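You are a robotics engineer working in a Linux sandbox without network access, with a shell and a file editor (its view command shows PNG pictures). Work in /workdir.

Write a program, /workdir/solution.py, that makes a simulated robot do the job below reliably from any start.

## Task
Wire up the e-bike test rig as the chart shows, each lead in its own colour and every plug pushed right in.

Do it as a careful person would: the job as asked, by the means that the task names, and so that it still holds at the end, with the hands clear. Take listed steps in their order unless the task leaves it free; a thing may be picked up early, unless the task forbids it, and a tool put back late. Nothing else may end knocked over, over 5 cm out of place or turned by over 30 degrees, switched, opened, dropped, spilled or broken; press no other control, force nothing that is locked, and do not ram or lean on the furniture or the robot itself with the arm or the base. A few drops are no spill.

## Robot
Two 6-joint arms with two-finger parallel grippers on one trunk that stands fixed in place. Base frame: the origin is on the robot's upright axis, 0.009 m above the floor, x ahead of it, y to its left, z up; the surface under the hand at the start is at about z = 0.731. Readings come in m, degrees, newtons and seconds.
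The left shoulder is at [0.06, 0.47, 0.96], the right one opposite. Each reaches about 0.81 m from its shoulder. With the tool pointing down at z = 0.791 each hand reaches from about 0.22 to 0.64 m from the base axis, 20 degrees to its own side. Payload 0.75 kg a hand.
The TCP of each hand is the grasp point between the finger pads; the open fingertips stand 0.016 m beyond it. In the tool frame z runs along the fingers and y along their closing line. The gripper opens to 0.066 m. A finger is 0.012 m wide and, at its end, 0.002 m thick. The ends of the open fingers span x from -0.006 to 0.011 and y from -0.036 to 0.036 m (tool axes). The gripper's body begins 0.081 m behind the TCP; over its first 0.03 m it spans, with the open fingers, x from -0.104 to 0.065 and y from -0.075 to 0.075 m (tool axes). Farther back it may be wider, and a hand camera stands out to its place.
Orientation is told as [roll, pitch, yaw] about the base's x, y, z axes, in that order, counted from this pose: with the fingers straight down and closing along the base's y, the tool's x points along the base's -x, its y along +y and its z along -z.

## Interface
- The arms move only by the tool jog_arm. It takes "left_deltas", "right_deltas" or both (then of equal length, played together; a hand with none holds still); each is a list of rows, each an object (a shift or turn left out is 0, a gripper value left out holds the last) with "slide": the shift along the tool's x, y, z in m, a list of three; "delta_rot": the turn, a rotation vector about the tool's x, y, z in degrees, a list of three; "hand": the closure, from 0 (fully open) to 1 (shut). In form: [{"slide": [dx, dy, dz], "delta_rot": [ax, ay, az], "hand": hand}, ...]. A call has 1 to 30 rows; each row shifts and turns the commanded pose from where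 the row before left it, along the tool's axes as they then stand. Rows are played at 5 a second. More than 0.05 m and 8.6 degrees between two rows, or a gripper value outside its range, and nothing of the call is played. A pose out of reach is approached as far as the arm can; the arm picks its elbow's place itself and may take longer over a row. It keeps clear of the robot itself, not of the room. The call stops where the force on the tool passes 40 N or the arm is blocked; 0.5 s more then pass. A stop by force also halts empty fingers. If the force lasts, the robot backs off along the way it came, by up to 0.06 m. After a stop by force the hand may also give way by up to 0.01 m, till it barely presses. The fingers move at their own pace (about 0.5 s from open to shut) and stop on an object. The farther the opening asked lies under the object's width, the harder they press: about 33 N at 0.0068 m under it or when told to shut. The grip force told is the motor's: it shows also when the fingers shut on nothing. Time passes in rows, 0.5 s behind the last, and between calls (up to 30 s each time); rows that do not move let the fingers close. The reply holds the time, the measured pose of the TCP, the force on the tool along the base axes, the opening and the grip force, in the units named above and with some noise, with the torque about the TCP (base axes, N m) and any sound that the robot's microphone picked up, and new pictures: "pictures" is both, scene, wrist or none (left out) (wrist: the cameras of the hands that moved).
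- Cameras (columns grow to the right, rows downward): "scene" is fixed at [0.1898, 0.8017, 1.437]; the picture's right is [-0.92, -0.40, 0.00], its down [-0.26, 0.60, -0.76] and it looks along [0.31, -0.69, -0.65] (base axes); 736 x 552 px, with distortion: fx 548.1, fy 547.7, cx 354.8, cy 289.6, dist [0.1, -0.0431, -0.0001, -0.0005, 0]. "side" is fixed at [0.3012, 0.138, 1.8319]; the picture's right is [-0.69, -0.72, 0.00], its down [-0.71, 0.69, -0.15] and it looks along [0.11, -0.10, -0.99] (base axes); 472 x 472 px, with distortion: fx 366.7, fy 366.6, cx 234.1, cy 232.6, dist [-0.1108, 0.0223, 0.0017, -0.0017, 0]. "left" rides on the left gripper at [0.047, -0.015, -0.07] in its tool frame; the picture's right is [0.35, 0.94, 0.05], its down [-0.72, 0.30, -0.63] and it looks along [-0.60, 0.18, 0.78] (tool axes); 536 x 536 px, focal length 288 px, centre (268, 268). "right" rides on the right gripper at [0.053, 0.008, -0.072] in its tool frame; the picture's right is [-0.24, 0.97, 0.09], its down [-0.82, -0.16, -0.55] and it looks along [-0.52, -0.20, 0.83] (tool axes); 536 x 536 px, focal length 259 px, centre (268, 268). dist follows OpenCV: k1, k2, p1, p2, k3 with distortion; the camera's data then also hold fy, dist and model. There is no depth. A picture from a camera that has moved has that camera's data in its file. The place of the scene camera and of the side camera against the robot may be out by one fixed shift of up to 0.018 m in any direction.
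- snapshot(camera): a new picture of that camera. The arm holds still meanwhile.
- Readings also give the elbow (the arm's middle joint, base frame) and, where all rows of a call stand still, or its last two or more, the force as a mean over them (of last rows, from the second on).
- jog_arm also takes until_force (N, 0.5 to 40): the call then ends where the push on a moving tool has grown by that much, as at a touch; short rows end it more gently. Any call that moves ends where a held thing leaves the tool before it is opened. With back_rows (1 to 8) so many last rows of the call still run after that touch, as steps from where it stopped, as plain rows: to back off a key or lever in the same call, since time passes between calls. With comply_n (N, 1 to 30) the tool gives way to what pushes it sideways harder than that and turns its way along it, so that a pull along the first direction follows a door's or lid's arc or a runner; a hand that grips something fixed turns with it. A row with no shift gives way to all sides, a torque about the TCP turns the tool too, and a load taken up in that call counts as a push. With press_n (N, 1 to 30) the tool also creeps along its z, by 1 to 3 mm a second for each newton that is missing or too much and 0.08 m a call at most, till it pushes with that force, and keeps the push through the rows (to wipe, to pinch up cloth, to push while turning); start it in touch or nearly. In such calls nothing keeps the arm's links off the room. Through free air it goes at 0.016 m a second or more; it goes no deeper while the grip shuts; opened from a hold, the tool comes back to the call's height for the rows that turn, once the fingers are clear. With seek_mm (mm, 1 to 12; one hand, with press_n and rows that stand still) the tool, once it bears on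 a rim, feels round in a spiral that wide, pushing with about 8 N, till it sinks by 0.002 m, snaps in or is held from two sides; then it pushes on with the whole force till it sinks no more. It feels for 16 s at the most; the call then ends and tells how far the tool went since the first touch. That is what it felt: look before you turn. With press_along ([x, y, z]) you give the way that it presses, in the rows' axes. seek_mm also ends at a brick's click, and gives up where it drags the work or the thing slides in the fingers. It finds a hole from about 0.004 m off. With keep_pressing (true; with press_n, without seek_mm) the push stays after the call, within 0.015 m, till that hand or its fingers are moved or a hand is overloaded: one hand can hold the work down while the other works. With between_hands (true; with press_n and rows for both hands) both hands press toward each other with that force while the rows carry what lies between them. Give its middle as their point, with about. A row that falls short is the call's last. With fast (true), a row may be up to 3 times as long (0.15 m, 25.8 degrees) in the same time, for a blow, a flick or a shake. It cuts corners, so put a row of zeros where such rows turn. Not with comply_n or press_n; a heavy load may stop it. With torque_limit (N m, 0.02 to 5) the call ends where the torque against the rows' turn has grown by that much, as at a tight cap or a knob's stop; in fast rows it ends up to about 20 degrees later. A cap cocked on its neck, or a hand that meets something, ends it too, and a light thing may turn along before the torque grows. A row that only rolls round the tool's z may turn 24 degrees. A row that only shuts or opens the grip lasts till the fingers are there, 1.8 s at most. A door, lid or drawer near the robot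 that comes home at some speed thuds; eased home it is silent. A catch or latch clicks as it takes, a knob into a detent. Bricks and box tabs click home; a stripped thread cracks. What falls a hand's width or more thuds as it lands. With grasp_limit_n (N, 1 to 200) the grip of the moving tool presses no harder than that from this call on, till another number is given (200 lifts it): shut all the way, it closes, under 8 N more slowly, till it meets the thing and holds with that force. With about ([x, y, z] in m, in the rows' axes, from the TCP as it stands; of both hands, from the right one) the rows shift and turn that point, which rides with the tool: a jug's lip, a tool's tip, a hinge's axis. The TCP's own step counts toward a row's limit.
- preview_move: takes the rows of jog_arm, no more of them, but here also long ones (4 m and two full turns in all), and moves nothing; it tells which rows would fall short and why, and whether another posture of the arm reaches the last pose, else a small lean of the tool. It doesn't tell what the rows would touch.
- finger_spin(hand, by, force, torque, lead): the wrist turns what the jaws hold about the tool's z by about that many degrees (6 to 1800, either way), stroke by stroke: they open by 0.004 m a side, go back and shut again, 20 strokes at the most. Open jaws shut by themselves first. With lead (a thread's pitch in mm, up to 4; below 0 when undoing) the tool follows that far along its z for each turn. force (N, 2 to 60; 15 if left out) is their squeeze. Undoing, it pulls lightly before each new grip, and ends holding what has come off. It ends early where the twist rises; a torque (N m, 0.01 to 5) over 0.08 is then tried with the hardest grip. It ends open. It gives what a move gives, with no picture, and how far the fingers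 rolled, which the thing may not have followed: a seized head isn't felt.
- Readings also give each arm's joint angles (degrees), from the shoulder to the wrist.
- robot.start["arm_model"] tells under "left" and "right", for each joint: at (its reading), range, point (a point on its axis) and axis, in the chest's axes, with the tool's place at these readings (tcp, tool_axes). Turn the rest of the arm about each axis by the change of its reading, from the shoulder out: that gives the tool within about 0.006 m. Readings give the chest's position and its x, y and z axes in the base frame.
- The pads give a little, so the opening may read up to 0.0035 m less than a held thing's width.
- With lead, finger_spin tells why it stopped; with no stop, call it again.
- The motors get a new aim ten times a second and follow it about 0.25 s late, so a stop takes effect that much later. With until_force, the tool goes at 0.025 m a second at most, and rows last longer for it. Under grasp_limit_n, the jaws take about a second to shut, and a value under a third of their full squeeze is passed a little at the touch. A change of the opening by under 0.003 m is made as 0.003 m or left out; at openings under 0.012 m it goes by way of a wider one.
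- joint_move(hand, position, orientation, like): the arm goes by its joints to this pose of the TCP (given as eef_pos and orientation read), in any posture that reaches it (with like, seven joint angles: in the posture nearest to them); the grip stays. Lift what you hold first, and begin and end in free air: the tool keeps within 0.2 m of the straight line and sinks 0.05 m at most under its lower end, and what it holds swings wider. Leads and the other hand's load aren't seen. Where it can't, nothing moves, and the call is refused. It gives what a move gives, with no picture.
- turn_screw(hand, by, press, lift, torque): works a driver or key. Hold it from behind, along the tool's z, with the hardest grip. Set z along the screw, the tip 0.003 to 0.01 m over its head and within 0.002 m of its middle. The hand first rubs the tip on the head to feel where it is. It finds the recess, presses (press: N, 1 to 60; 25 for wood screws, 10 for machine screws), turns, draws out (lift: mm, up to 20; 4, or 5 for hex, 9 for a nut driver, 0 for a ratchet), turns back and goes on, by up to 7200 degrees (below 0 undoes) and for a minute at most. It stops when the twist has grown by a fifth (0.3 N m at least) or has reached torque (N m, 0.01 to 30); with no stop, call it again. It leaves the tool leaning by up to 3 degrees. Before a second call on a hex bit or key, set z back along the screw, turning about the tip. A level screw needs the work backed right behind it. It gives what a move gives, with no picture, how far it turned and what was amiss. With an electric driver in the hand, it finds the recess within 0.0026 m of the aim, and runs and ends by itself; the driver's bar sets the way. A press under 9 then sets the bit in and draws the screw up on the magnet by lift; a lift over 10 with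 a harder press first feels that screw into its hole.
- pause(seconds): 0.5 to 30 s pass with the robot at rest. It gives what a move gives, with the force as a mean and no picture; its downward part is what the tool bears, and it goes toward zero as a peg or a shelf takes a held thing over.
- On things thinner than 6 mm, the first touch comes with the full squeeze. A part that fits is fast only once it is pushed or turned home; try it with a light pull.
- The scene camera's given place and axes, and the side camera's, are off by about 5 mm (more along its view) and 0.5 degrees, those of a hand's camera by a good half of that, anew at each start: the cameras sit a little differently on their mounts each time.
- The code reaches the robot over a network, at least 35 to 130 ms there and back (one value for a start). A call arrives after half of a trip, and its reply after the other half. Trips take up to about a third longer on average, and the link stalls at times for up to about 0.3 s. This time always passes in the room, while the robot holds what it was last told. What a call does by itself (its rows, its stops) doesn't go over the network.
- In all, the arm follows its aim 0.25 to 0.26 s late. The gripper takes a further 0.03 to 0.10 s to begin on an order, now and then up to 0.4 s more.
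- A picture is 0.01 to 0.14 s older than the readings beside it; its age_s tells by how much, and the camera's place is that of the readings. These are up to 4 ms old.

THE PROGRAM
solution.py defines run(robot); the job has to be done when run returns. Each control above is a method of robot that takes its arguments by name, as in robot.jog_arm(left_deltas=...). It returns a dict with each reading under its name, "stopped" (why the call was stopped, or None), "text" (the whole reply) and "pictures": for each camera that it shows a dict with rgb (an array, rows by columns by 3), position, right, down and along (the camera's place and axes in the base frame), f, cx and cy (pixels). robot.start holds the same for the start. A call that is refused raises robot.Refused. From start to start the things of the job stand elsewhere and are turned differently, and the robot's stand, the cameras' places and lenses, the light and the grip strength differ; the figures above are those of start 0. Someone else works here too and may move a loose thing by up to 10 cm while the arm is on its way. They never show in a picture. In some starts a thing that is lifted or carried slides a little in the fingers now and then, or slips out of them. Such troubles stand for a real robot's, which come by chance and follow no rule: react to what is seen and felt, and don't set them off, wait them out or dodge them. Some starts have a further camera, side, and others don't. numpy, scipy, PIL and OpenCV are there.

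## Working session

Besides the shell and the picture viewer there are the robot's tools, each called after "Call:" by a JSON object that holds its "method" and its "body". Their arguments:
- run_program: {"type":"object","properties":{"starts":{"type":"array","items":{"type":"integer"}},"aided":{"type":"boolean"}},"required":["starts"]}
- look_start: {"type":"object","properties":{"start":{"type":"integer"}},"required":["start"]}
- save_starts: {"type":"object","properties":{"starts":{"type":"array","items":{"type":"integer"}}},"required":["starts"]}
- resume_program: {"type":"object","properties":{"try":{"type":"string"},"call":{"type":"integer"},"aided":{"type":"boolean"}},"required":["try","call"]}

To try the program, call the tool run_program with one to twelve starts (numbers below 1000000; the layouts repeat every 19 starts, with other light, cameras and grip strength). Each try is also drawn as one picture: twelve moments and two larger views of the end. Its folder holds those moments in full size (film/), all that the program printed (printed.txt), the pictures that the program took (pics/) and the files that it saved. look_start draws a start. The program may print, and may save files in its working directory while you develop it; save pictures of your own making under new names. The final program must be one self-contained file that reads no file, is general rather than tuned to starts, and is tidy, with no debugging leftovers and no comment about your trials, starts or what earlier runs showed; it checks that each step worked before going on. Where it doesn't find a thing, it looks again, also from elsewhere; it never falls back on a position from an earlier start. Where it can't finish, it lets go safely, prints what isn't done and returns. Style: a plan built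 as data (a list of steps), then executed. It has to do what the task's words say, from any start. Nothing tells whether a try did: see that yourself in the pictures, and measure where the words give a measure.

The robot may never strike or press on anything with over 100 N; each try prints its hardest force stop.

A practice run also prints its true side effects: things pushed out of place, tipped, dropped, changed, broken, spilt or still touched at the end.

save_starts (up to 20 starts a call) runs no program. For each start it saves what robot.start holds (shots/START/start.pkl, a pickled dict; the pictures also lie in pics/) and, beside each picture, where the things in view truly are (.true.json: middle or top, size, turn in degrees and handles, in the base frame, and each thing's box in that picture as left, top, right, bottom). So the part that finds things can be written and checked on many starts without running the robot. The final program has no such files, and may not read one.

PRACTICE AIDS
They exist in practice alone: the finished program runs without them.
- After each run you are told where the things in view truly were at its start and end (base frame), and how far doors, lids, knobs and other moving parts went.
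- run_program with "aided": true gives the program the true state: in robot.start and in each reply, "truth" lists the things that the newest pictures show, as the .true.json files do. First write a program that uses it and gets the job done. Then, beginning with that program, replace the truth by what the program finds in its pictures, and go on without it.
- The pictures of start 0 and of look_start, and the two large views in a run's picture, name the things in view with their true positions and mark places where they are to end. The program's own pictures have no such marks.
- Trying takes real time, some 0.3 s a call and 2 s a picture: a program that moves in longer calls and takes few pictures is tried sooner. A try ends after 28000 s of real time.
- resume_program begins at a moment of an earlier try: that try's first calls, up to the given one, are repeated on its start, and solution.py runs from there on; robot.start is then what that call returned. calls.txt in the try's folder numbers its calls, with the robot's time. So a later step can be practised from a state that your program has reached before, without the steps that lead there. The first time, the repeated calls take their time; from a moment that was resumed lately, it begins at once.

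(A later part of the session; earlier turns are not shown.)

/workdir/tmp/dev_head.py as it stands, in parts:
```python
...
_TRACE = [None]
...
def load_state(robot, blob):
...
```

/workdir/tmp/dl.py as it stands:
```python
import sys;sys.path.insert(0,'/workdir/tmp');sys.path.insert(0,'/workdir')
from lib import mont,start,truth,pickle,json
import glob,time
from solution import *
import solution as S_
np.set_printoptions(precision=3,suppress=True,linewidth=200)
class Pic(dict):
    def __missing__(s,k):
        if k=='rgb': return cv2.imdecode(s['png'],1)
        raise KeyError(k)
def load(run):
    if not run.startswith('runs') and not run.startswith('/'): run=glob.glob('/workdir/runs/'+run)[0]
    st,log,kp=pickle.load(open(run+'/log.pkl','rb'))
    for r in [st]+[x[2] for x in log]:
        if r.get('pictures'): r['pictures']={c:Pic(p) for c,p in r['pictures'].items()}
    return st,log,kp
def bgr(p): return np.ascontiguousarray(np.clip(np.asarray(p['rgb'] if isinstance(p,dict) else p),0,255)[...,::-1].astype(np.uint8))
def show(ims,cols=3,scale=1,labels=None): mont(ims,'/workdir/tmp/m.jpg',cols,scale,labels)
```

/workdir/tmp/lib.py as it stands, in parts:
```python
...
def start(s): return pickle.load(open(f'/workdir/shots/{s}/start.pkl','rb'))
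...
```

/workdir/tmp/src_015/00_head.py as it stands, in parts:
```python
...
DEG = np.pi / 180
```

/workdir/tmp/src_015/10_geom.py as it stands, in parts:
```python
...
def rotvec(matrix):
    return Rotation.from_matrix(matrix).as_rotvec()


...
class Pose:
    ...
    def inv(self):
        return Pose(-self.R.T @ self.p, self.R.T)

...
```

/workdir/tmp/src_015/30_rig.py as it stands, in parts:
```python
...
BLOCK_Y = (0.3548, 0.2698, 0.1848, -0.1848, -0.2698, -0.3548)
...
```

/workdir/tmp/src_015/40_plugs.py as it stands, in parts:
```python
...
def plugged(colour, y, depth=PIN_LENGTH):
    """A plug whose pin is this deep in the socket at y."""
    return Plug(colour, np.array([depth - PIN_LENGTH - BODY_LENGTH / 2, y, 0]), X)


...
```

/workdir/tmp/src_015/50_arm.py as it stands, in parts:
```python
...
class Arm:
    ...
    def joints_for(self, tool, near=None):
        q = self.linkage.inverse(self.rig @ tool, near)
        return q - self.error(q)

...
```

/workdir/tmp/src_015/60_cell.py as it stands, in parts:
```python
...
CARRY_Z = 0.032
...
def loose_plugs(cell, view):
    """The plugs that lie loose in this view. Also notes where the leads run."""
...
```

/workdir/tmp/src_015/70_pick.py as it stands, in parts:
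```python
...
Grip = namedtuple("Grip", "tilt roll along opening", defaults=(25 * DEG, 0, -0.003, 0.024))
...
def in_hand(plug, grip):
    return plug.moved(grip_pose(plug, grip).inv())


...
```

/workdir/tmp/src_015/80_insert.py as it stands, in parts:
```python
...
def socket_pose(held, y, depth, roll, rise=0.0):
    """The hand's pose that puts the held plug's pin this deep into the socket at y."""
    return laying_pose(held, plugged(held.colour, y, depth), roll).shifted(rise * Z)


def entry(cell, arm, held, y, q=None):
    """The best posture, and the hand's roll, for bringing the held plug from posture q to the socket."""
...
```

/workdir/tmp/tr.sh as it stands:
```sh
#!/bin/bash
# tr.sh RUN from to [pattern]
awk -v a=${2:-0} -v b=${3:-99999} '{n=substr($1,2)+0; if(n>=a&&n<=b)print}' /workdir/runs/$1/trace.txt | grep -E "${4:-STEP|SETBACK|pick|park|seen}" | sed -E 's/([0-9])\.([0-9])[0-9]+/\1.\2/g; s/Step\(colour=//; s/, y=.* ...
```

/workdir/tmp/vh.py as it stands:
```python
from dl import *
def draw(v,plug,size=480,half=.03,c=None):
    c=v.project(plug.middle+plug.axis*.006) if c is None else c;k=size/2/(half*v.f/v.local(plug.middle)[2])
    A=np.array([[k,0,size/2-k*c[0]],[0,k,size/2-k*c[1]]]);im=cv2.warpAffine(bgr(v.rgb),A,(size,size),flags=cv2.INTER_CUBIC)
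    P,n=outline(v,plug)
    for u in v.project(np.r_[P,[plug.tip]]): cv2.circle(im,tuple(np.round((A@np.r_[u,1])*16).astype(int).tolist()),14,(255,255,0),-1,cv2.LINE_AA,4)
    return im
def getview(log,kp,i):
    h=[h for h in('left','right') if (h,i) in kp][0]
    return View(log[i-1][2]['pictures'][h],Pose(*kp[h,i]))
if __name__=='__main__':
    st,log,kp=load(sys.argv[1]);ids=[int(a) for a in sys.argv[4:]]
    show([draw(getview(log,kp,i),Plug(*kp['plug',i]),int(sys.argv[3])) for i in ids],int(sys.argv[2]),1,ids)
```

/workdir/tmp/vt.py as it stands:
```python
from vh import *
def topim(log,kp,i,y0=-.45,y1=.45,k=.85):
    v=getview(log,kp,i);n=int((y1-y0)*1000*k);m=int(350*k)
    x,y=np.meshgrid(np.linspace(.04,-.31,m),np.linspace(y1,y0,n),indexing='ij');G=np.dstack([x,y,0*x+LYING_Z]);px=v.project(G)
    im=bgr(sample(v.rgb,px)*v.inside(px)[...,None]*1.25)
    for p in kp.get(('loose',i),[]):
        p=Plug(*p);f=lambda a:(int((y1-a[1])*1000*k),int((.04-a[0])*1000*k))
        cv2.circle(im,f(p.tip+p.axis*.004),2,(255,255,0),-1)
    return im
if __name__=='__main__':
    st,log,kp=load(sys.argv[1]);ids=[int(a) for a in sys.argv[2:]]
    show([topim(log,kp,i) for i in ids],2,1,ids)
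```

View /workdir/tmp/m.jpg

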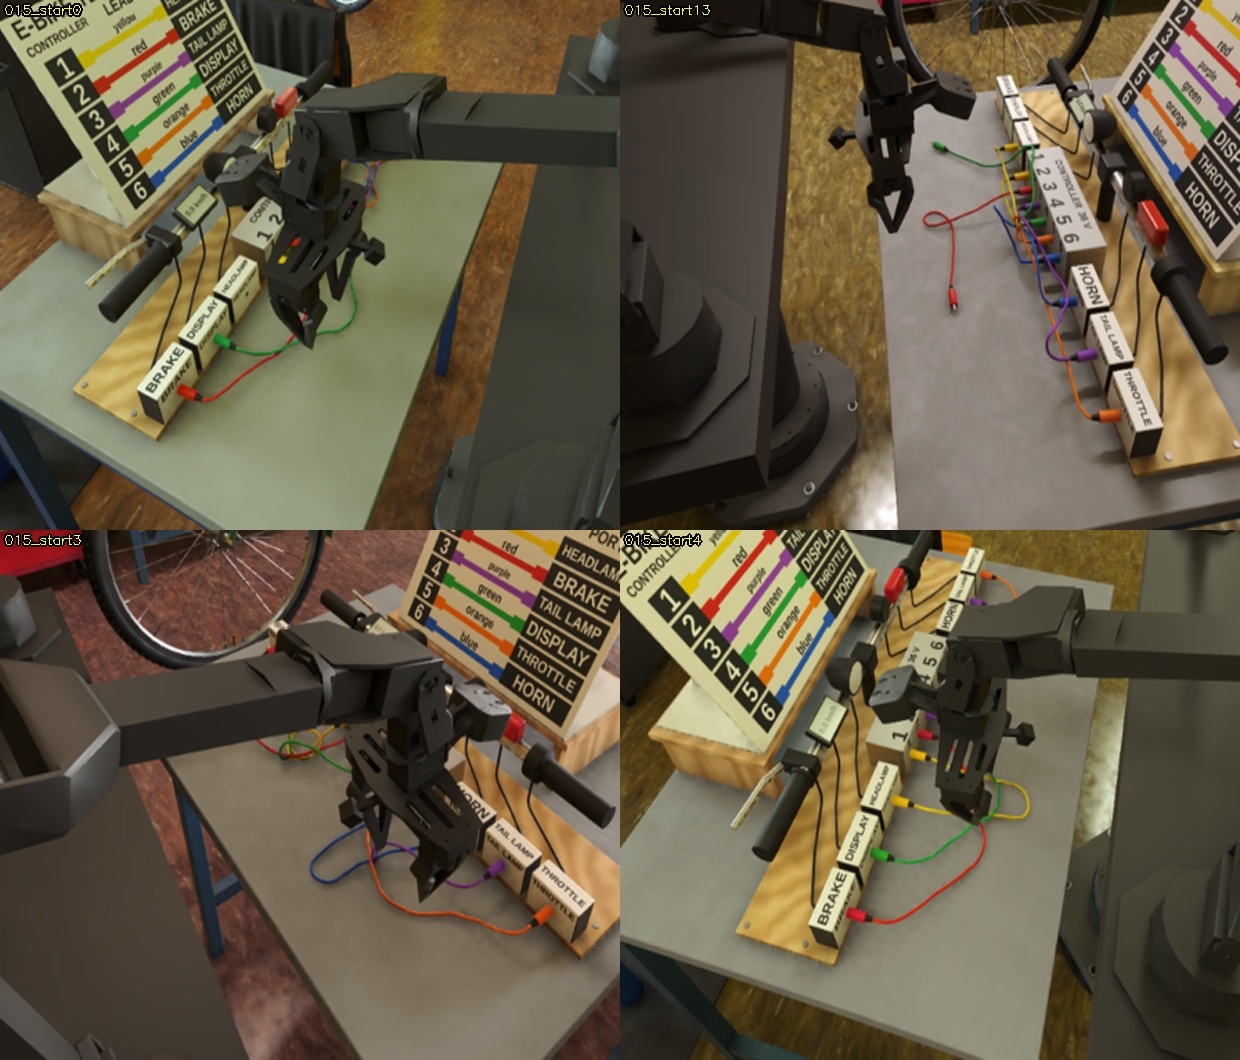

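```bash
cd /workdir/tmp && ./tr.sh 015_start0 149 165 "push|held|slack|entry" 200; echo; ./tr.sh 015_start0 311 343 "push|held|slack|entry|!!|seen" 200;  echo; ./tr.sh 015_start0 482 503 "push|held|slack|entry|!!|seen" 200
```

```text
#150 slack left lead [-0.1 -2.2 -0.7 -0.0 0.3 0.3] way ----++ miss [1.0 0.3 -1.1 -0.3 -0.2 0.4]
#150 held 0.7 [3.8 -0.2 10.6] [51.9 -0.0 24.2] tip [-119.2 56.3 32.8] [48.5 -0.2] w 11.3
#151 slack left lead [0.2 -2.0 0.2 0.3 -0.3 -0.0] way +-++-+ miss [-0.3 -0.7 -0.2 -0.2 0.0 -0.0]
#151 held 0.7 [4.3 -0.9 8.5] [51.9 -0.2 24.2] tip [-40.6 100.4 33.7] [0.2 0.1] w 11.3
#151 entry 0.2 0.0 [-35.2 31.8 98.4 23.1 32.3 125.4]
#152 slack left lead [0.1 -0.5 -0.5 0.4 -0.0 -0.3] way ++-000 miss [0.9 -1.4 -0.0 -0.4 0.0 0.0]
#153 slack left lead [0.3 -0.4 -0.8 0.2 0.0 0.0] way ++--++ miss [-1.9 -1.7 -0.4 -0.3 0.1 -0.0]
#153 held 0.7 [3.9 -0.4 10.0] [51.9 0.0 24.2] tip [-8.5 97.6 -1.4] [-0.1 0.1] w 11.3
#153 push 0.0 [-8.5 -2.1 -1.4] [-4.6 2.0 1.3] [7.6 -0.6 8.4]
#154 push 0.0 [-8.4 0.0 -1.5] [-2.4 0.6 0.2] [7.6 0.4 9.3]
#155 push 0.0 [-8.0 0.1 -0.9] [-3.4 1.8 0.1] [7.6 0.4 10.2]
#156 push 0.0 [-7.5 -0.2 0.1] [-4.3 0.9 0.2] [7.6 0.3 10.8]
#157 push 0.0 [-7.5 -0.2 0.1] [-3.1 0.6 0.3] [7.6 0.4 10.9]
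#158 push 0.0 [-7.5 -0.2 0.1] [-3.9 1.4 0.1] [7.6 0.6 11.0]
#159 push 0.0 [-7.6 -0.3 -0.0] [-3.7 0.6 -0.8] [7.6 0.8 11.2]
#160 push 0.0 [-7.6 -0.2 -0.0] [-3.1 0.8 -0.2] [7.6 0.9 11.3]
#161 push 0.0 [-7.6 -0.2 -0.0] [-1.0 0.1 -1.1] [7.6 1.0 11.5]
#162 push 0.0 [-7.6 -0.2 -0.0] [-1.6 0.6 -0.7] [7.6 1.1 11.7]
#163 push 0.0 [-7.6 -0.2 -0.0] [-2.1 0.0 -0.7] [7.6 1.2 11.8]
#164 push 0.0 [-8.1 0.4 -0.2] [-3.2 0.6 -0.7] [7.6 1.3 12.0]
#165 push 0.0 [-8.2 0.4 -0.2] [-2.6 0.1 -0.7] [7.6 1.1 12.2]

#311 slack left lead [0.1 -2.1 -0.6 -0.0 -0.1 0.7] way --0-++ miss [-0.9 -1.2 2.7 -0.3 -0.3 0.3]
#311 held 0.6 [5.3 -0.3 11.5] [51.9 -0.1 24.2] tip [-115.7 58.1 38.1] [44.2 -0.1] w 11.5
#312 slack left lead [0.4 -1.9 0.2 -0.4 -0.4 1.0] way +-+--+ miss [-1.7 -1.2 -0.1 0.0 0.0 0.2]
#312 held 0.6 [5.6 -0.4 11.2] [51.9 -0.2 24.2] tip [-41.6 99.2 31.8] [0.4 0.1] w 11.5
#312 entry 0.1 0.0 [-35.3 31.6 98.9 23.2 32.1 125.3]
#313 slack left lead [0.3 -0.3 -0.7 0.1 -0.1 0.1] way ++-00+ miss [-1.4 -1.2 2.4 -0.3 0.0 -0.0]
#314 slack left lead [0.4 -0.3 -0.8 0.1 0.1 -0.0] way ++--++ miss [-0.8 -2.1 0.1 -0.3 -0.0 -0.2]
#314 held 0.6 [5.3 -0.2 11.5] [51.9 0.3 24.2] tip [-7.6 97.4 0.3] [-0.6 0.2] w 11.5
#314 push 0.0 [-7.6 -2.3 0.3] [-4.2 1.5 1.2] [7.4 0.2 7.4]
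#315 push 0.0 [-6.8 -0.4 -0.4] [-5.1 1.0 0.6] [7.4 1.3 7.4]
#316 push 0.0 [-5.7 -0.2 -0.9] [-4.4 2.1 0.6] [7.5 1.5 7.8]
#317 push 0.0 [-4.6 -0.0 -0.0] [-4.1 1.6 1.5] [7.5 1.6 8.4]
#318 push 0.0 [-4.2 0.1 0.2] [-4.4 1.3 1.0] [7.5 1.6 8.5]
#319 push 0.0 [-3.0 0.2 0.9] [-5.5 1.8 0.3] [7.5 1.5 8.5]
#320 push 0.0 [-2.3 -0.2 0.5] [-4.6 1.7 1.1] [7.5 1.4 8.2]
#321 push 0.0 [-0.8 3.1 0.8] [-4.6 1.6 0.6] [7.5 1.6 8.1]
#322 push 0.0 [0.0 2.5 -0.2] [-4.6 2.4 0.9] [7.4 0.1 7.8]
#323 push 0.0 [1.6 1.9 0.0] [-5.1 3.4 0.2] [7.4 -1.0 8.1]
#324 push 0.0 [2.2 1.4 -0.3] [-7.6 4.2 1.1] [7.3 -1.9 8.2]
#325 push 0.0 [2.6 0.6 -0.5] [-8.4 3.8 2.6] [7.3 -2.5 8.4]
#326 push 0.0 [2.6 0.5 -0.5] [-7.5 3.6 2.5] [7.3 -2.6 8.8]
#327 push 1.5 [2.8 0.5 -0.5] [-8.9 1.9 0.5] [7.3 -2.8 9.1]
#328 push 3.0 [3.5 0.0 -0.4] [-9.0 2.7 1.4] [7.3 -2.9 9.4]
#329 push 3.0 [3.9 -0.2 -0.1] [-10.1 2.6 -0.3] [7.3 -2.7 9.7]
#330 push 4.5 [4.2 -0.3 -0.1] [-10.7 1.6 1.5] [7.3 -2.5 9.9]
#331 push 6.0 [4.7 -0.0 -0.3] [-13.2 2.6 0.5] [7.3 -2.2 10.0]
#332 push 7.5 [5.2 -0.0 -0.3] [-16.2 2.7 0.9] [7.3 -2.1 10.2]
#333 push 9.0 [6.0 -0.1 -0.2] [-16.3 0.3 0.3] [7.3 -1.9 10.4]
#334 push 9.0 [6.0 -0.1 -0.2] [-16.1 0.8 -0.4] [7.3 -1.7 10.6]
#335 push 10.5 [6.5 -0.2 -0.4] [-19.8 2.4 1.3] [7.3 -1.4 10.7]
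#336 push 12.0 [6.8 -0.4 -0.5] [-19.9 -1.1 -1.5] [7.4 -1.2 11.0]
#337 push 13.5 [8.0 -0.2 -0.4] [-18.8 0.1 -0.9] [7.4 -0.8 11.2]
#338 push 13.5 [8.9 -0.4 -0.4] [-21.2 1.0 -1.0] [7.4 -0.5 11.4]
#339 !! 394.8 heard: snap
#339 push 13.5 [9.5 -0.5 -0.3] [-21.2 1.1 -2.3] [7.4 -0.2 11.6]
#340 push 15.0 [10.7 -0.3 -0.5] [-22.2 -0.5 -3.0] [7.4 0.2 11.8]
#341 push 15.0 [10.7 -0.3 -0.5] [-22.8 0.1 -1.6] [7.4 0.4 12.0]
#343 slack left lead [-0.0 -1.8 -0.0 -0.4 -0.1 0.7] way --+-+- miss [-0.1 3.4 0.4 0.1 0.0 0.7]
#343 seen yellow 0.1 0.7 [10.2 0.8 0.9] [2.4 0.0]

#482 slack right lead [-0.1 -2.0 -1.1 0.1 0.4 -0.1] way +--++- miss [0.6 1.0 -1.3 0.2 -0.4 0.2]
#482 held 0.9 [5.4 -0.1 10.4] [51.9 -0.2 24.2] tip [-133.9 -270.9 36.1] [-56.3 -0.0] w 11.1
#483 slack right lead [-0.8 -1.8 -0.1 -0.1 -0.0 -0.7] way --+--- miss [-2.9 7.0 0.0 0.4 -0.2 0.4]
#483 held 0.8 [5.9 0.0 9.7] [51.9 0.7 24.2] tip [-42.8 -263.7 33.0] [-0.6 0.4] w 11.1
#483 entry 0.4 0.0 [43.1 34.0 94.5 -29.6 36.7 -114.4]
#484 slack right lead [-0.7 -0.2 -0.9 -0.1 -0.0 -0.3] way -+-00- miss [-3.0 5.7 -0.4 0.3 0.0 0.3]
#485 slack right lead [-0.7 -0.2 -0.9 -0.2 0.2 -0.3] way -+-++- miss [-2.8 6.5 0.1 0.6 -0.0 0.4]
#485 held 0.7 [5.9 0.0 9.6] [51.9 0.5 24.2] tip [-9.7 -263.2 2.1] [0.5 0.3] w 11.1
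#485 push 0.0 [-9.7 6.5 2.1] [-4.7 -1.6 0.2] [9.3 -3.0 6.9]
#486 push 0.0 [-6.1 0.9 2.2] [-0.1 3.7 0.1] [9.2 -6.1 6.0]
#487 push 0.0 [-5.6 0.0 1.8] [0.6 1.5 0.9] [9.2 -6.5 5.2]
#488 push 0.0 [-6.2 -1.7 0.2] [-2.3 0.0 0.8] [9.2 -6.5 4.5]
#489 push 0.0 [-6.2 -2.3 -0.3] [-2.9 -0.8 1.7] [9.2 -5.7 4.6]
#490 push 0.0 [-5.8 -2.1 -0.6] [-3.9 -2.8 0.9] [9.3 -4.5 4.9]
#491 push 0.0 [-5.0 -1.7 -0.6] [-3.1 -1.9 1.3] [9.3 -3.4 5.4]
#492 push 0.0 [-3.4 -0.6 0.7] [-3.2 -1.9 1.6] [9.3 -2.6 5.9]
#493 push 0.0 [-3.2 -0.4 -0.4] [-4.5 -1.4 0.5] [9.4 -2.3 5.8]
#494 push 0.0 [-2.0 0.2 -0.2] [-3.6 -1.8 0.9] [9.4 -2.1 6.2]
#495 push 0.0 [-1.1 0.2 0.3] [-3.8 -3.3 0.9] [9.4 -2.2 6.5]
#496 push 0.0 [0.5 -0.1 1.2] [-3.7 -1.9 1.2] [9.4 -2.4 6.5]
#497 push 0.0 [1.1 0.0 -0.2] [-4.7 -3.2 2.0] [9.4 -2.4 6.0]
#498 push 0.0 [1.1 0.0 -0.1] [-4.5 -2.5 1.5] [9.4 -2.4 6.3]
#499 push 1.5 [1.2 0.1 -0.3] [-7.2 -3.1 2.4] [9.4 -2.4 6.6]
#500 push 3.0 [1.2 0.0 -0.4] [-11.7 -2.7 3.6] [9.4 -2.5 6.9]
#501 push 4.5 [1.2 -0.0 -0.4] [-12.5 -3.3 2.2] [9.3 -2.5 7.2]
#502 held 0.6 [5.9 0.0 9.6] [51.9 0.4 24.2] tip [1.1 -269.2 -0.2] [-0.2 -0.9] w 11.1
#503 slack right lead [-0.1 -2.0 0.1 -0.2 -0.3 0.1] way +-+--+ miss [0.1 0.6 -0.0 -0.0 0.0 -0.3]
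```

```bash
cd /workdir/tmp && ./tr.sh 015_start13 417 470 "push|held|slack|entry|!!|seen" 200; echo; ./tr.sh 015_start3 400 436 "push|held|slack|entry|!!|seen" 200
```

```text
#417 slack right lead [-0.0 -1.6 0.0 0.5 0.1 -0.8] way +-+++- miss [-0.2 0.5 -0.8 -0.1 0.2 0.1]
#417 held 0.9 [5.8 -0.2 14.1] [51.9 -0.2 24.2] tip [-130.7 -341.6 33.2] [-36.7 -0.0] w 11.3
#418 slack right lead [-0.2 -0.2 -1.2 0.3 0.4 -0.4] way ++-++- miss [-1.1 1.8 0.9 0.1 -0.1 0.3]
#418 held 0.8 [6.1 -0.1 13.5] [51.9 -0.1 24.2] tip [-41.2 21.8 33.3] [0.3 0.2] w 11.3
#418 entry 0.1 0.0 [27.5 36.6 84.7 -17.9 40.1 -136.6]
#419 slack right lead [-0.1 0.0 -1.7 0.1 0.7 -0.3] way -+-000 miss [-1.3 2.2 0.6 0.2 -0.1 0.4]
#420 slack right lead [-0.0 -0.3 -1.0 0.0 0.1 -0.2] way -+-++- miss [0.3 0.1 -1.9 0.1 0.2 0.0]
#420 held 0.8 [6.0 -0.1 13.8] [51.9 0.0 24.2] tip [-6.4 19.7 -0.8] [-0.3 -0.0] w 11.3
#420 push 0.0 [-6.4 -0.1 -0.8] [-4.0 -3.1 1.8] [6.0 2.6 9.6]
#421 push 0.0 [-4.8 0.8 0.1] [-4.5 -2.8 1.2] [6.0 2.6 10.2]
#422 push 0.0 [-3.2 0.5 1.0] [-4.6 -1.6 0.3] [6.0 2.2 10.2]
#423 push 0.0 [-2.7 0.7 0.6] [-6.2 -3.7 1.6] [6.0 2.0 9.9]
#424 push 0.0 [-1.0 -0.6 0.5] [-4.6 -2.6 0.5] [6.0 1.7 9.7]
#425 push 0.0 [0.4 -0.2 0.4] [-5.5 -3.4 1.6] [6.0 2.0 9.6]
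#426 push 0.0 [0.8 0.1 0.2] [-4.6 -2.7 0.4] [6.0 2.2 9.5]
#427 push 0.0 [1.7 0.7 -0.3] [-6.4 -3.0 0.7] [6.0 2.1 9.6]
#428 push 0.0 [2.1 1.1 -0.8] [-8.1 -3.3 1.9] [6.0 1.8 9.9]
#429 push 1.5 [2.1 1.1 -0.7] [-6.0 -1.4 0.6] [6.0 1.3 10.4]
#430 push 3.0 [2.2 1.1 -0.9] [-6.0 -0.4 1.3] [6.0 0.7 10.9]
#431 push 4.5 [3.3 1.1 -0.5] [-7.8 -0.4 0.3] [6.0 0.3 11.4]
#432 push 4.5 [3.3 1.1 -0.5] [-9.0 -0.7 0.5] [5.9 -0.1 11.8]
#433 push 6.0 [3.7 0.7 -0.5] [-8.2 1.8 -1.9] [5.9 -0.6 12.1]
#434 push 7.5 [3.8 0.7 -0.5] [-10.7 0.4 -0.8] [5.9 -0.8 12.5]
#435 push 9.0 [3.7 0.9 -0.6] [-11.4 1.2 -4.4] [5.9 -1.1 12.9]
#436 push 10.5 [3.8 0.9 -0.6] [-14.7 1.1 -4.1] [5.9 -1.4 13.2]
#437 push 12.0 [3.8 1.0 -0.6] [-15.3 1.1 -5.3] [5.9 -1.7 13.6]
#438 push 13.5 [3.8 1.0 -0.5] [-16.0 0.6 -5.6] [5.9 -2.1 13.9]
#439 push 15.0 [3.7 1.1 -0.6] [-17.8 3.1 -5.0] [5.9 -2.4 14.2]
#440 push 16.5 [3.9 1.0 -0.7] [-20.2 1.9 -5.2] [5.8 -2.7 14.6]
#441 push 18.0 [5.3 0.9 -0.1] [-23.3 1.9 -5.2] [5.8 -3.0 15.0]
#442 push 18.0 [5.6 0.9 -0.0] [-24.9 1.2 -4.6] [5.8 -3.2 15.1]
#443 push 19.5 [6.1 0.7 0.1] [-24.9 2.6 -3.9] [5.8 -3.5 15.1]
#444 push 21.0 [6.8 0.8 0.0] [-30.7 -0.5 -2.5] [5.8 -3.8 15.0]
#445 push 22.5 [7.9 1.1 0.0] [-39.7 -1.3 -0.7] [5.8 -4.0 15.0]
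#446 held 0.7 [6.0 -0.1 13.7] [51.9 0.1 24.2] tip [7.6 21.3 -0.1] [0.6 -1.2] w 11.3
#448 slack right lead [0.2 -2.1 -0.3 -0.2 0.4 0.4] way +-+0++ miss [0.4 -1.9 -0.7 0.3 0.0 -0.0]
#448 seen purple 0.0 0.9 [6.9 -0.0 1.0] [-0.3 1.3]
#449 slack right lead [-0.0 -2.3 0.3 -0.3 -0.3 0.5] way +-+--+ miss [1.2 1.7 -0.1 0.3 0.1 -0.0]
#449 seen purple 0.0 0.8 [8.3 0.3 -2.5] [0.4 -3.8]
#450 slack right lead [-0.1 -0.3 -0.8 0.3 -0.0 -0.5] way -+-++- miss [0.7 1.1 0.4 -0.0 -0.0 0.0]
#451 slack right lead [-0.2 -0.4 -0.8 0.5 0.0 -0.7] way -+-+0- miss [0.0 0.4 -0.5 -0.1 -0.0 0.0]
#452 held 0.7 [6.0 0.1 9.5] [51.9 1.5 24.2] tip [6.5 19.7 2.2] [-1.5 0.0] w 11.3
#452 push 0.0 [6.5 -0.2 2.2] [-2.4 0.1 1.9] [5.6 0.7 8.7]
#453 push 0.0 [6.8 -0.2 1.6] [-12.2 -4.5 8.0] [5.6 0.5 7.6]
#454 push 1.5 [6.9 -0.2 1.1] [-13.9 -4.7 7.7] [5.6 0.5 6.7]
#455 push 3.0 [7.0 -0.3 1.0] [-14.7 -4.2 8.9] [5.6 0.6 6.1]
#456 push 4.5 [6.9 -0.3 0.8] [-18.3 -4.7 8.5] [5.6 0.7 5.5]
#457 push 6.0 [7.3 -0.1 -1.1] [-17.6 -4.1 7.6] [5.6 0.8 5.0]
#458 push 7.5 [7.5 -0.1 -1.6] [-19.5 -3.9 6.6] [5.6 0.8 5.5]
#459 push 9.0 [8.3 -0.0 -1.7] [-21.7 -4.3 6.0] [5.6 0.9 6.2]
#460 push 9.0 [8.9 0.0 -1.5] [-20.7 -2.8 5.1] [5.6 0.9 6.9]
#461 push 10.5 [9.2 0.1 -1.5] [-19.9 -1.5 4.1] [5.6 0.9 7.6]
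#462 !! 864.0 heard: snap
#462 push 12.0 [9.9 0.0 -1.6] [-21.4 -2.6 2.3] [5.6 0.9 8.3]
#463 push 13.5 [10.9 -0.0 -1.7] [-22.4 -2.6 0.7] [5.6 0.9 8.9]
#464 push 13.5 [11.1 -0.0 -1.7] [-23.2 -2.7 0.9] [5.6 1.0 9.7]
#466 slack right lead [0.1 -2.4 0.3 -0.4 -0.0 0.6] way +-+-++ miss [3.0 -0.7 2.6 0.2 -0.3 -0.0]
#466 seen purple 0.0 0.9 [10.0 0.1 -0.1] [0.9 0.7]
#467 slack right lead [0.2 -1.3 -0.4 0.0 0.5 -0.0] way --+-+- miss [-0.1 -3.6 -1.2 -0.6 -0.1 0.3]
#468 slack right lead [0.2 -0.6 -0.6 0.1 0.6 -0.2] way ++--++ miss [-0.2 -1.2 -4.4 -0.0 -0.1 -0.3]
#469 slack right lead [0.0 -0.2 0.0 -0.3 0.0 0.1] way 0++--+ miss [2.4 0.2 2.2 0.4 -0.9 -0.5]

#400 slack right lead [0.0 -1.5 -0.2 0.4 0.1 -0.6] way +-+++- miss [-0.9 -0.6 -1.5 0.0 -0.1 0.0]
#400 held 0.7 [4.4 -0.3 11.2] [49.1 0.9 29.5] tip [-113.7 -211.6 34.7] [-42.8 0.0] w 11.6
#401 slack right lead [0.1 -0.8 0.1 -0.2 -0.6 0.4] way ++-+-- miss [1.9 2.1 0.3 0.2 0.0 0.2]
#401 held 0.8 [4.3 -0.3 11.1] [49.3 1.9 29.0] tip [-38.1 100.7 32.2] [-0.8 0.3] w 11.6
#401 entry 4.9 14.0 [50.3 50.4 64.9 -22.4 39.0 -113.8]
#402 slack right lead [0.0 -0.6 0.0 0.1 -0.8 0.1] way -+-+0- miss [2.6 0.3 5.2 -0.0 -0.3 -0.0]
#403 slack right lead [-0.1 -0.5 -0.4 0.6 -0.1 -0.4] way -+-++- miss [0.0 0.6 1.8 -0.0 -0.3 -0.0]
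#403 held 0.7 [4.4 -0.2 10.9] [49.4 1.0 28.8] tip [-7.4 100.3 3.5] [0.9 0.8] w 11.6
#403 push 0.0 [-7.4 0.5 3.5] [-6.3 -5.3 1.0] [2.8 3.1 9.2]
#404 push 0.0 [-7.4 -0.8 -1.2] [-5.0 -4.2 1.7] [2.8 3.0 7.7]
#405 push 0.0 [-6.2 -0.2 0.2] [-5.6 -4.6 1.5] [2.8 3.5 8.5]
#406 push 0.0 [-5.5 -0.0 -0.7] [-6.2 -4.5 0.8] [2.7 3.6 8.5]
#407 push 0.0 [-5.0 0.0 -0.7] [-5.9 -4.8 1.4] [2.7 3.7 9.0]
#408 push 0.0 [-3.9 0.0 0.0] [-5.8 -5.3 1.5] [2.7 3.7 9.4]
#409 push 0.0 [-3.3 0.2 -0.0] [-6.1 -5.3 0.9] [2.7 3.7 9.5]
#410 push 0.0 [-3.0 0.4 0.6] [-6.9 -4.7 1.5] [2.7 3.6 9.7]
#411 push 0.0 [-2.0 0.1 0.6] [-5.6 -4.9 1.7] [2.8 3.4 9.5]
#412 push 0.0 [-1.2 0.1 0.3] [-6.7 -6.1 1.3] [2.8 3.3 9.3]
#413 push 0.0 [-0.5 0.2 0.6] [-6.0 -6.1 0.9] [2.8 3.3 9.2]
#414 push 0.0 [0.2 -0.0 0.5] [-6.0 -5.4 2.1] [2.8 3.2 9.0]
#415 push 0.0 [1.6 -0.7 -0.7] [-5.5 -6.4 2.1] [2.8 3.2 8.8]
#416 push 0.0 [1.9 0.1 -0.9] [-6.8 -6.3 1.3] [2.7 3.6 9.3]
#417 push 1.5 [1.8 0.7 -0.6] [-8.6 -4.3 1.0] [2.8 3.5 9.8]
#418 push 3.0 [2.1 0.7 0.1] [-10.0 -5.1 1.2] [2.8 3.2 10.2]
#419 push 4.5 [2.0 0.9 0.2] [-9.9 -1.3 1.9] [2.8 2.9 10.2]
#420 push 6.0 [2.0 1.3 0.1] [-15.2 -5.0 2.9] [2.9 2.4 10.1]
#421 push 7.5 [2.1 1.5 0.3] [-14.0 -0.3 4.6] [2.9 1.8 10.0]
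#422 push 9.0 [2.3 2.1 0.4] [-18.4 -0.6 3.3] [3.0 1.1 9.8]
#423 push 10.5 [2.6 2.4 0.5] [-21.6 -5.2 3.5] [3.1 0.1 9.6]
#424 push 12.0 [6.2 1.3 3.4] [-21.6 -2.3 3.6] [3.2 -1.0 9.3]
#425 push 12.0 [6.2 1.4 3.4] [-23.3 -3.8 6.1] [3.2 -1.6 7.6]
#426 push 12.0 [7.2 1.5 3.4] [-26.4 -7.1 7.8] [3.3 -2.3 5.8]
#427 push 12.0 [7.7 1.5 3.2] [-28.9 -8.9 10.5] [3.4 -3.0 4.2]
#428 push 12.0 [8.4 1.9 2.6] [-32.4 -10.4 11.7] [3.4 -3.7 2.6]
#429 push 12.0 [9.7 2.7 0.2] [-25.0 -5.6 6.9] [3.5 -4.6 1.4]
#430 push 12.0 [9.7 2.7 0.1] [-23.5 -4.2 6.2] [3.6 -5.8 1.4]
#431 !! 572.9 stops so far: 1 stopped in row 2 (right hand): the arm was blocked; the commanded pose is now the measured one
#432 !! 573.7 stops so far: 1
#432 held 0.6 [3.1 -0.0 6.8] [49.4 -0.4 28.9] tip [8.3 99.6 2.1] [2.1 0.1] w 11.6
#433 !! 576.2 stops so far: 1
#434 !! 578.2 stops so far: 1
#434 slack right lead [0.1 -1.1 -0.0 -0.5 0.5 0.3] way +-+--+ miss [2.7 5.2 13.8 1.7 -1.2 0.2]
#434 seen yellow 0.1 0.5 [8.5 0.3 -0.1] [1.7 0.0]
#435 !! 579.1 stops so far: 1
#436 !! 582.2 stops so far: 1
#436 slack right lead [-0.2 -1.4 -0.3 0.0 0.7 0.3] way --++++ miss [1.4 1.7 -5.7 0.1 0.3 0.2]
```

```bash
cd /workdir/tmp && for s in 13 3; do echo == $s; ./tr.sh 015_start$s 0 99999 "STEP|SETBACK|pick|park" 120 | sed -E 's/ \[[^][]*\]$//' | awk '{k=$2 $3 $4 $5; if(k!=p2)print; p2=p; p=k}'; done
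```

```text
== 13
#21 STEP 'blue', 'HORN'
#22 SETBACK no hand can take the plug where it lies
#34 STEP 'blue', 'controller 6'
#38 pick 24.3 right [-101.5 332.0 -30.9] 94.7 [25.0 -28.0] False
#45 park 2.0 [-130.0 160.0 -28.6] 59.3
#50 pick 2.1 right [-149.1 178.0 -31.5] 90.6 [31.0 0.0] True
#81 STEP 'yellow', 'controller 1'
#82 pick 3.6 right [-121.8 35.4 -28.1] 109.4 [25.0 0.0] True
#113 STEP 'yellow', 'HEADLAMP'
#122 pick 6.6 right [-176.6 56.3 -28.3] 79.1 [31.0 0.0] True
#137 pick 6.6 right [-176.5 56.2 -28.7] 79.2 [31.0 0.0] True
#142 pick 6.6 right [-176.9 57.7 -27.8] 78.9 [31.0 0.0] True
#159 SETBACK the plug was not where it had been seen
#159 STEP 'yellow', 'HEADLAMP'
#166 pick 6.6 right [-177.0 55.8 -29.3] 78.7 [31.0 0.0] True
#174 pick 6.6 right [-176.9 55.8 -29.6] 78.8 [31.0 0.0] True
#189 pick 6.6 right [-176.5 56.3 -28.4] 79.5 [31.0 0.0] True
#198 SETBACK the plug was not where it had been seen
#198 STEP 'yellow', 'HEADLAMP'
#205 pick 6.6 right [-177.0 56.0 -29.1] 77.8 [31.0 0.0] True
#220 SETBACK no loose yellow plug was found
#220 STEP 'yellow', 'HEADLAMP'
#234 pick 6.6 right [-176.6 56.3 -28.4] 79.1 [31.0 0.0] True
#249 pick 6.6 right [-176.6 56.4 -28.2] 79.0 [31.0 0.0] True
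#264 pick 6.6 right [-176.7 56.5 -28.0] 78.9 [31.0 0.0] True
#279 pick 6.6 right [-176.5 56.4 -28.4] 79.1 [31.0 0.0] True
#280 SETBACK the plug was not where it had been seen
#280 STEP 'orange', 'THROTTLE'
#281 pick 0.6 right [-124.9 102.0 -27.5] 99.0 [25.0 0.0] True
#323 STEP 'orange', 'controller 5'
#324 pick 2.1 right [-219.5 3.5 -30.7] 93.3 [31.0 0.0] True
#362 SETBACK the plug does not lie right in the fingers
#365 park 2.0 [-150.0 -80.0 -28.6] 80.6
#369 STEP 'orange', 'controller 5'
#370 pick 1.9 right [-164.5 -59.5 -28.6] 75.3 [31.0 0.0] True
#404 STEP 'purple', 'controller 3'
#412 pick 0.1 right [-137.5 -338.5 -32.2] -39.8 [25.0 0.0] True
#448 SETBACK the plug is not right in
#448 STEP 'purple', 'controller 3'
#466 STEP 'purple', 'TAIL LAMP'
#467 pick 2.2 right [-200.0 -295.9 -30.3] -89.8 [31.0 0.0] True
#509 STEP 'red', 'BRAKE'
#510 SETBACK no hand can take the plug where it lies
#516 STEP 'red', 'controller 2'
#518 pick 0.7 right [-232.2 -307.0 -29.2] -91.1 [25.0 0.0] True
#549 STEP 'green', 'DISPLAY'
#551 SETBACK no hand can take the plug where it lies
#560 STEP 'green', 'controller 4'
#561 pick 17.6 right [-201.4 361.6 -32.8] 105.4 [25.0 -28.0] False
#568 park 2.2 [-160.0 240.0 -28.6] 64.7
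#574 pick 1.7 right [-159.3 241.0 -30.9] 63.2 [31.0 0.0] True
#614 STEP 'blue', 'HORN'
#615 pick 4.1 right [-70.5 -23.0 -28.8] 79.9 [31.0 -9.0] True
#736 SETBACK the plug did not go into the socket
#739 park 3.0 [-120.0 100.0 -28.6] 63.8
#743 STEP 'blue', 'HORN'
#744 pick 2.0 right [-117.6 81.0 -31.0] 78.3 [31.0 0.0] True
#783 SETBACK the plug did not stay in the socket
#783 STEP 'blue', 'HORN'
#784 pick 2.5 right [-36.1 -175.1 -29.6] 7.9 [31.0 9.0] True
#785 pick 0.6 right [-37.4 -167.3 -23.4] -26.1 [31.0 0.0] True
#831 SETBACK the plug is not right in
#831 STEP 'blue', 'HORN'
#845 STEP 'yellow', 'HEADLAMP'
#847 pick 11.5 right [-143.6 -90.7 -30.4] 124.8 [25.0 -9.0] True
#853 SETBACK a move was cut short (stopped in row 30 (right hand): the arm was blocked; the commanded pose is now the me
#856 park 10.7 [-150.0 120.0 -28.6] 110.9
#860 STEP 'yellow', 'HEADLAMP'
#862 pick 13.2 right [-132.2 93.8 -30.7] 133.4 [25.0 -9.0] True
#869 SETBACK the plug does not lie right in the fingers
#871 park 10.2 [-110.0 -180.0 -28.6] -71.0
#875 STEP 'yellow', 'HEADLAMP'
#876 pick 4.3 right [-123.6 -109.1 -30.2] -24.3 [31.0 0.0] True
#884 SETBACK the plug does not lie right in the fingers
#887 park 7.2 [-120.0 -90.0 -28.6] -63.3
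#891 STEP 'yellow', 'HEADLAMP'
#892 pick 4.3 right [-114.9 -79.3 -32.8] -17.4 [31.0 0.0] True
#929 STEP 'orange', 'THROTTLE'
#930 STEP 'red', 'BRAKE'
#931 SETBACK no hand can take the plug where it lies
#934 STEP 'green', 'DISPLAY'
#944 STEP 'orange', 'THROTTLE'
#945 STEP 'red', 'BRAKE'
#946 SETBACK no hand can take the plug where it lies
#949 STEP 'green', 'DISPLAY'
== 3
#21 STEP 'purple', 'controller 3'
#23 pick 25.4 right [-12.0 -231.5 -30.4] -89.6 [25.0 28.0] False
#29 park 3.2 [-120.0 -240.0 -28.6] -107.8
#34 pick 1.1 right [-72.3 -247.0 -31.8] -79.0 [31.0 0.0] True
#72 STEP 'purple', 'TAIL LAMP'
#73 pick 0.8 right [-138.7 -103.8 -29.8] -86.4 [25.0 0.0] True
#128 SETBACK the plug is not right in
#128 STEP 'purple', 'TAIL LAMP'
#147 STEP 'blue', 'HORN'
#149 pick 26.5 left [-60.1 379.3 -31.0] 103.7 [25.0 -10.0] False
#155 park 20.6 [-230.0 10.0 -28.6] -117.0
#162 pick 2.6 right [-224.3 26.6 -24.6] -123.5 [12.0 0.0] True
#212 SETBACK the plug does not lie right in the fingers
#215 park 2.1 [-130.0 -200.0 -28.6] -81.0
#219 STEP 'blue', 'HORN'
#221 pick 0.2 right [-123.3 -200.9 -30.7] -66.4 [25.0 0.0] True
#311 SETBACK the plug is not right in
#311 STEP 'blue', 'HORN'
#327 STEP 'blue', 'controller 6'
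#328 pick 1.6 right [-150.0 132.0 -30.2] 64.7 [31.0 0.0] True
#363 STEP 'yellow', 'controller 1'
#365 pick 24.9 right [-66.3 131.7 -26.6] 103.4 [25.0 -20.0] False
#372 park 12.2 [-140.0 -250.0 -28.6] -90.9
#378 pick 5.7 right [-129.7 -241.4 -31.1] -112.5 [31.0 0.0] True
#386 SETBACK the plug does not lie right in the fingers
#389 park 8.9 [-110.0 -260.0 -28.6] -98.8
#393 STEP 'yellow', 'controller 1'
#395 pick 5.1 right [-116.7 -204.3 -28.8] -50.1 [31.0 0.0] True
#434 SETBACK the plug is not right in
#434 STEP 'yellow', 'controller 1'
#450 STEP 'yellow', 'HEADLAMP'
#451 pick 17.3 right [-148.8 143.3 -28.3] 124.1 [25.0 -10.0] False
#458 park 7.2 [-220.0 210.0 -28.6] 99.9
#464 pick 1.7 left [-233.4 206.0 -31.6] 109.9 [19.0 0.0] True
#513 STEP 'green', 'controller 4'
#520 pick 3.5 right [-112.1 149.8 -26.9] 79.3 [31.0 -9.0] True
#529 pick 2.5 right [-166.4 151.1 -28.8] 92.6 [31.0 0.0] True
#567 STEP 'green', 'DISPLAY'
#582 SETBACK no loose green plug was found
#586 pick 12.9 left [-109.0 144.7 -28.5] 77.2 [12.0 -20.0] False
#601 SETBACK no loose green plug was found
#601 STEP 'green', 'DISPLAY'
#605 pick 12.7 left [-109.1 145.5 -27.3] 77.1 [12.0 -20.0] False
#620 SETBACK no loose green plug was found
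#620 STEP 'green', 'DISPLAY'
#624 pick 12.7 left [-109.3 145.6 -26.7] 77.0 [12.0 -20.0] False
#639 SETBACK no loose green plug was found
#639 STEP 'orange', 'THROTTLE'
#641 pick 1.0 right [-139.5 25.9 -25.7] 78.9 [31.0 0.0] True
#677 STEP 'orange', 'controller 5'
#678 pick 1.8 right [-195.0 -26.0 -26.8] 88.9 [31.0 0.0] True
#718 STEP 'red', 'BRAKE'
#721 pick 14.4 right [-150.3 -241.6 -28.5] -85.7 [25.0 0.0] False
#728 park 9.8 [-210.0 190.0 -28.6] 70.1
#734 pick 14.3 left [-168.3 142.4 -29.7] 152.2 [12.0 20.0] False
#740 park 2.2 [-130.0 320.0 -28.6] 105.9
#748 pick 1.2 left [-128.3 304.4 -28.2] 111.7 [19.0 0.0] True
#781 STEP 'red', 'controller 2'
#782 pick 6.4 right [-139.0 -27.2 -28.3] -95.7 [19.0 9.0] True
#816 SETBACK the plug does not lie right in the fingers
#818 STEP 'red', 'controller 2'
#821 SETBACK no hand can take the plug where it lies
#829 STEP 'green', 'DISPLAY'
#830 pick 13.7 right [-99.3 121.5 -28.2] 82.2 [25.0 -10.0] False
#835 SETBACK a move was cut short (stopped in row 4 (right hand): the held thing left the tool; the commanded pose is no
#836 STEP 'green', 'DISPLAY'
#840 pick 14.1 right [-90.9 124.4 -27.3] 77.9 [25.0 -10.0] False
#847 park 7.1 [-210.0 210.0 -28.6] 92.5
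#853 pick 1.9 left [-202.7 212.1 -31.6] 119.4 [19.0 0.0] True
```

```bash
cd /workdir/tmp && cat > st.py <<'E'
from vh import *
S_._TRACE[0]=open('/dev/null','w')
class R:
    Refused=Exception
def cell_at(st,log,kp,i):
    k=max(k[1] for k in kp if k[0]=='state' and k[1]<=i)
    r=R();r.start=dict(st);r.start.update(log[i-1][2])
    cell=load_state(r,kp['state',k])[0]
    for j in range(max(1,i-25),i+1):
        if ('loose',j) in kp: loose_plugs(cell,fullview(cell,log,kp,j))
    return cell
def fullview(cell,log,kp,i):
    v=getview(log,kp,i);arm=cell.arms[('right',i) in kp];v.tool=v.pose@arm.seat.inv();return v
E
cat > t9.py <<'E'
from st import *
st,log,kp=load('015_start13');cell=cell_at(st,log,kp,931)
for a in cell.arms:
    print(a.side,a.rig.p,rotvec(a.rig.R)/DEG,'shoulder in rig',a.rig.inv()(a.linkage.shoulder),a.linkage.low/DEG,a.linkage.high/DEG,a.linkage.upper,a.linkage.fore,a.linkage.hand)
a=cell.arms[0]
for y in BLOCK_Y[:3]:
  for tilt in (0,6,12,19,25):
    held=in_hand(plugged('red',y),Grip(tilt*DEG))
    for arm in cell.arms:
      e=entry(cell,arm,held,y)
      print(y,tilt,arm.side,round(e.cost,1),arm.joints_for(socket_pose(held,y,.01,0))/DEG,arm.joints_for(socket_pose(held,y,-.04,0,CARRY_Z))[:3]/DEG)
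E
python3 t9.py; python3 vt.py 015_start13 19 20 21 22 510 931
```

```text
left [ 0.631 -0.277  0.787] [ 0.     0.    -2.939] shoulder in rig [-0.608  0.717  0.173] [-175. -104.    2. -175. -105. -175.] [175.  70. 178. 175. 126. 175.] 0.3058792899167906 0.30002608219953136 0.19973156986315385
right [ 0.647 -0.273  0.787] [ 0.     0.    -2.129] shoulder in rig [-0.579 -0.219  0.173] [-175. -104.    2. -175. -105. -175.] [175.  70. 178. 175. 126. 175.] 0.3058885254467712 0.30002176587707763 0.19981604039716128
0.3548 0 left inf [-34.474  75.908  11.469   1.584  93.071 145.805] [-36.778  72.911  11.47 ]
0.3548 0 right inf [  43.494   76.339   11.332    1.777   94.206 -134.221] [46.159 73.849 11.333]
0.3548 6 left inf [-35.45   75.873  11.468   4.826  88.051 144.859] [-37.885  72.791  11.468]
0.3548 6 right inf [  44.636   76.329   11.327   -2.6     90.115 -133.123] [47.404 73.793 11.328]
0.3548 12 left inf [-36.475  76.042  11.466   8.271  82.95  143.559] [-39.051  72.884  11.467]
0.3548 12 right inf [  45.816   76.493   11.322   -7.161   86.039 -131.658] [48.691 73.919 11.323]
0.3548 19 left inf [-37.721  76.52   11.465  12.643  76.924 141.52 ] [-40.47   63.795  30.627]
0.3548 19 right inf [  47.222   76.918   11.316  -12.786   81.351 -129.441] [50.223 74.308 11.318]
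0.3548 25 left 6.0 [-38.816  77.184  11.463  16.795  71.732 139.238] [-41.721  57.408  44.766]
0.3548 25 right inf [  48.434   77.489   11.312  -17.929   77.44  -127.063] [51.543 74.857 11.314]
0.2698 0 left inf [-40.088  76.104  11.469   1.584  92.875 140.191] [-42.556  73.346  11.47 ]
0.2698 0 right inf [  38.913   76.133   11.332    1.777   94.412 -138.801] [41.573 73.408 11.333]
0.2698 6 left inf [-41.138  76.081  11.468   5.315  88.186 139.173] [-43.727  73.257  11.468]
0.2698 6 right inf [  40.048   76.112   11.326   -2.256   89.996 -137.711] [42.83  73.328 11.328]
0.2698 12 left inf [-42.234  76.25   11.466   9.247  83.458 137.785] [-44.95   73.367  11.467]
0.2698 12 right inf [  41.228   76.282   11.321   -6.49    85.566 -136.244] [44.137 73.445 11.323]
0.2698 19 left inf [-43.554  76.703  11.465  14.178  77.931 135.635] [-46.424  73.765  11.465]
0.2698 19 right inf [  42.645   76.734   11.315  -11.764   80.424 -134.002] [45.707 73.849 11.317]
0.2698 25 left inf [-44.704  77.324  11.464  18.786  73.231 133.266] [-47.711  74.352  11.464]
0.2698 25 right inf [  43.876   77.35    11.31   -16.648   76.088 -131.566] [47.07  74.435 11.313]
0.1848 0 left inf [-44.978  76.298  11.469   1.584  92.681 135.3  ] [-47.509  73.765  11.47 ]
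0.1848 0 right inf [  33.593   75.916   11.332    1.777   94.628 -144.121] [36.161 72.935 11.333]
0.1848 6 left inf [-46.06   76.285  11.468   5.708  88.317 134.252] [-48.697  73.701  11.468]
0.1848 6 right inf [  34.684   75.883   11.326   -1.822   89.869 -143.074] [37.39  72.823 11.328]
0.1848 12 left inf [-47.181  76.449  11.467  10.024  83.948 132.833] [-49.928  73.822  11.467]
0.1848 12 right inf [  35.826   76.055   11.32    -5.631   85.058 -141.653] [38.679 72.925 11.322]
0.1848 19 left inf [-48.521  76.878  11.465  15.377  78.887 130.658] [-51.401  74.209  11.466]
0.1848 19 right inf [  37.209   76.534   11.314  -10.433   79.413 -139.456] [40.242 66.884 24.348]
0.1848 25 left inf [-49.681  77.455  11.464  20.312  74.631 128.295] [-52.674  74.761  11.465]
0.1848 25 right 5.8 [  38.421   77.198   11.309  -14.95    74.593 -137.031] [41.612 59.445 40.633]Traceback (most recent call last):
  File "/workdir/tmp/vt.py", line 12, in <module>
    show([topim(log,kp,i) for i in ids],2,1,ids)
          ~~~~~^^^^^^^^^^
  File "/workdir/tmp/vt.py", line 3, in topim
    v=getview(log,kp,i);n=int((y1-y0)*1000*k);m=int(350*k)
  File "/workdir/tmp/vh.py", line 9, in getview
    h=[h for h in('left','right') if (h,i) in kp][0]
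      ~~~~~~~~~~~~~~~~~~~~~~~~~~~~~~~~~~~~~~~~~~~^^^
IndexError: list index out of range
```

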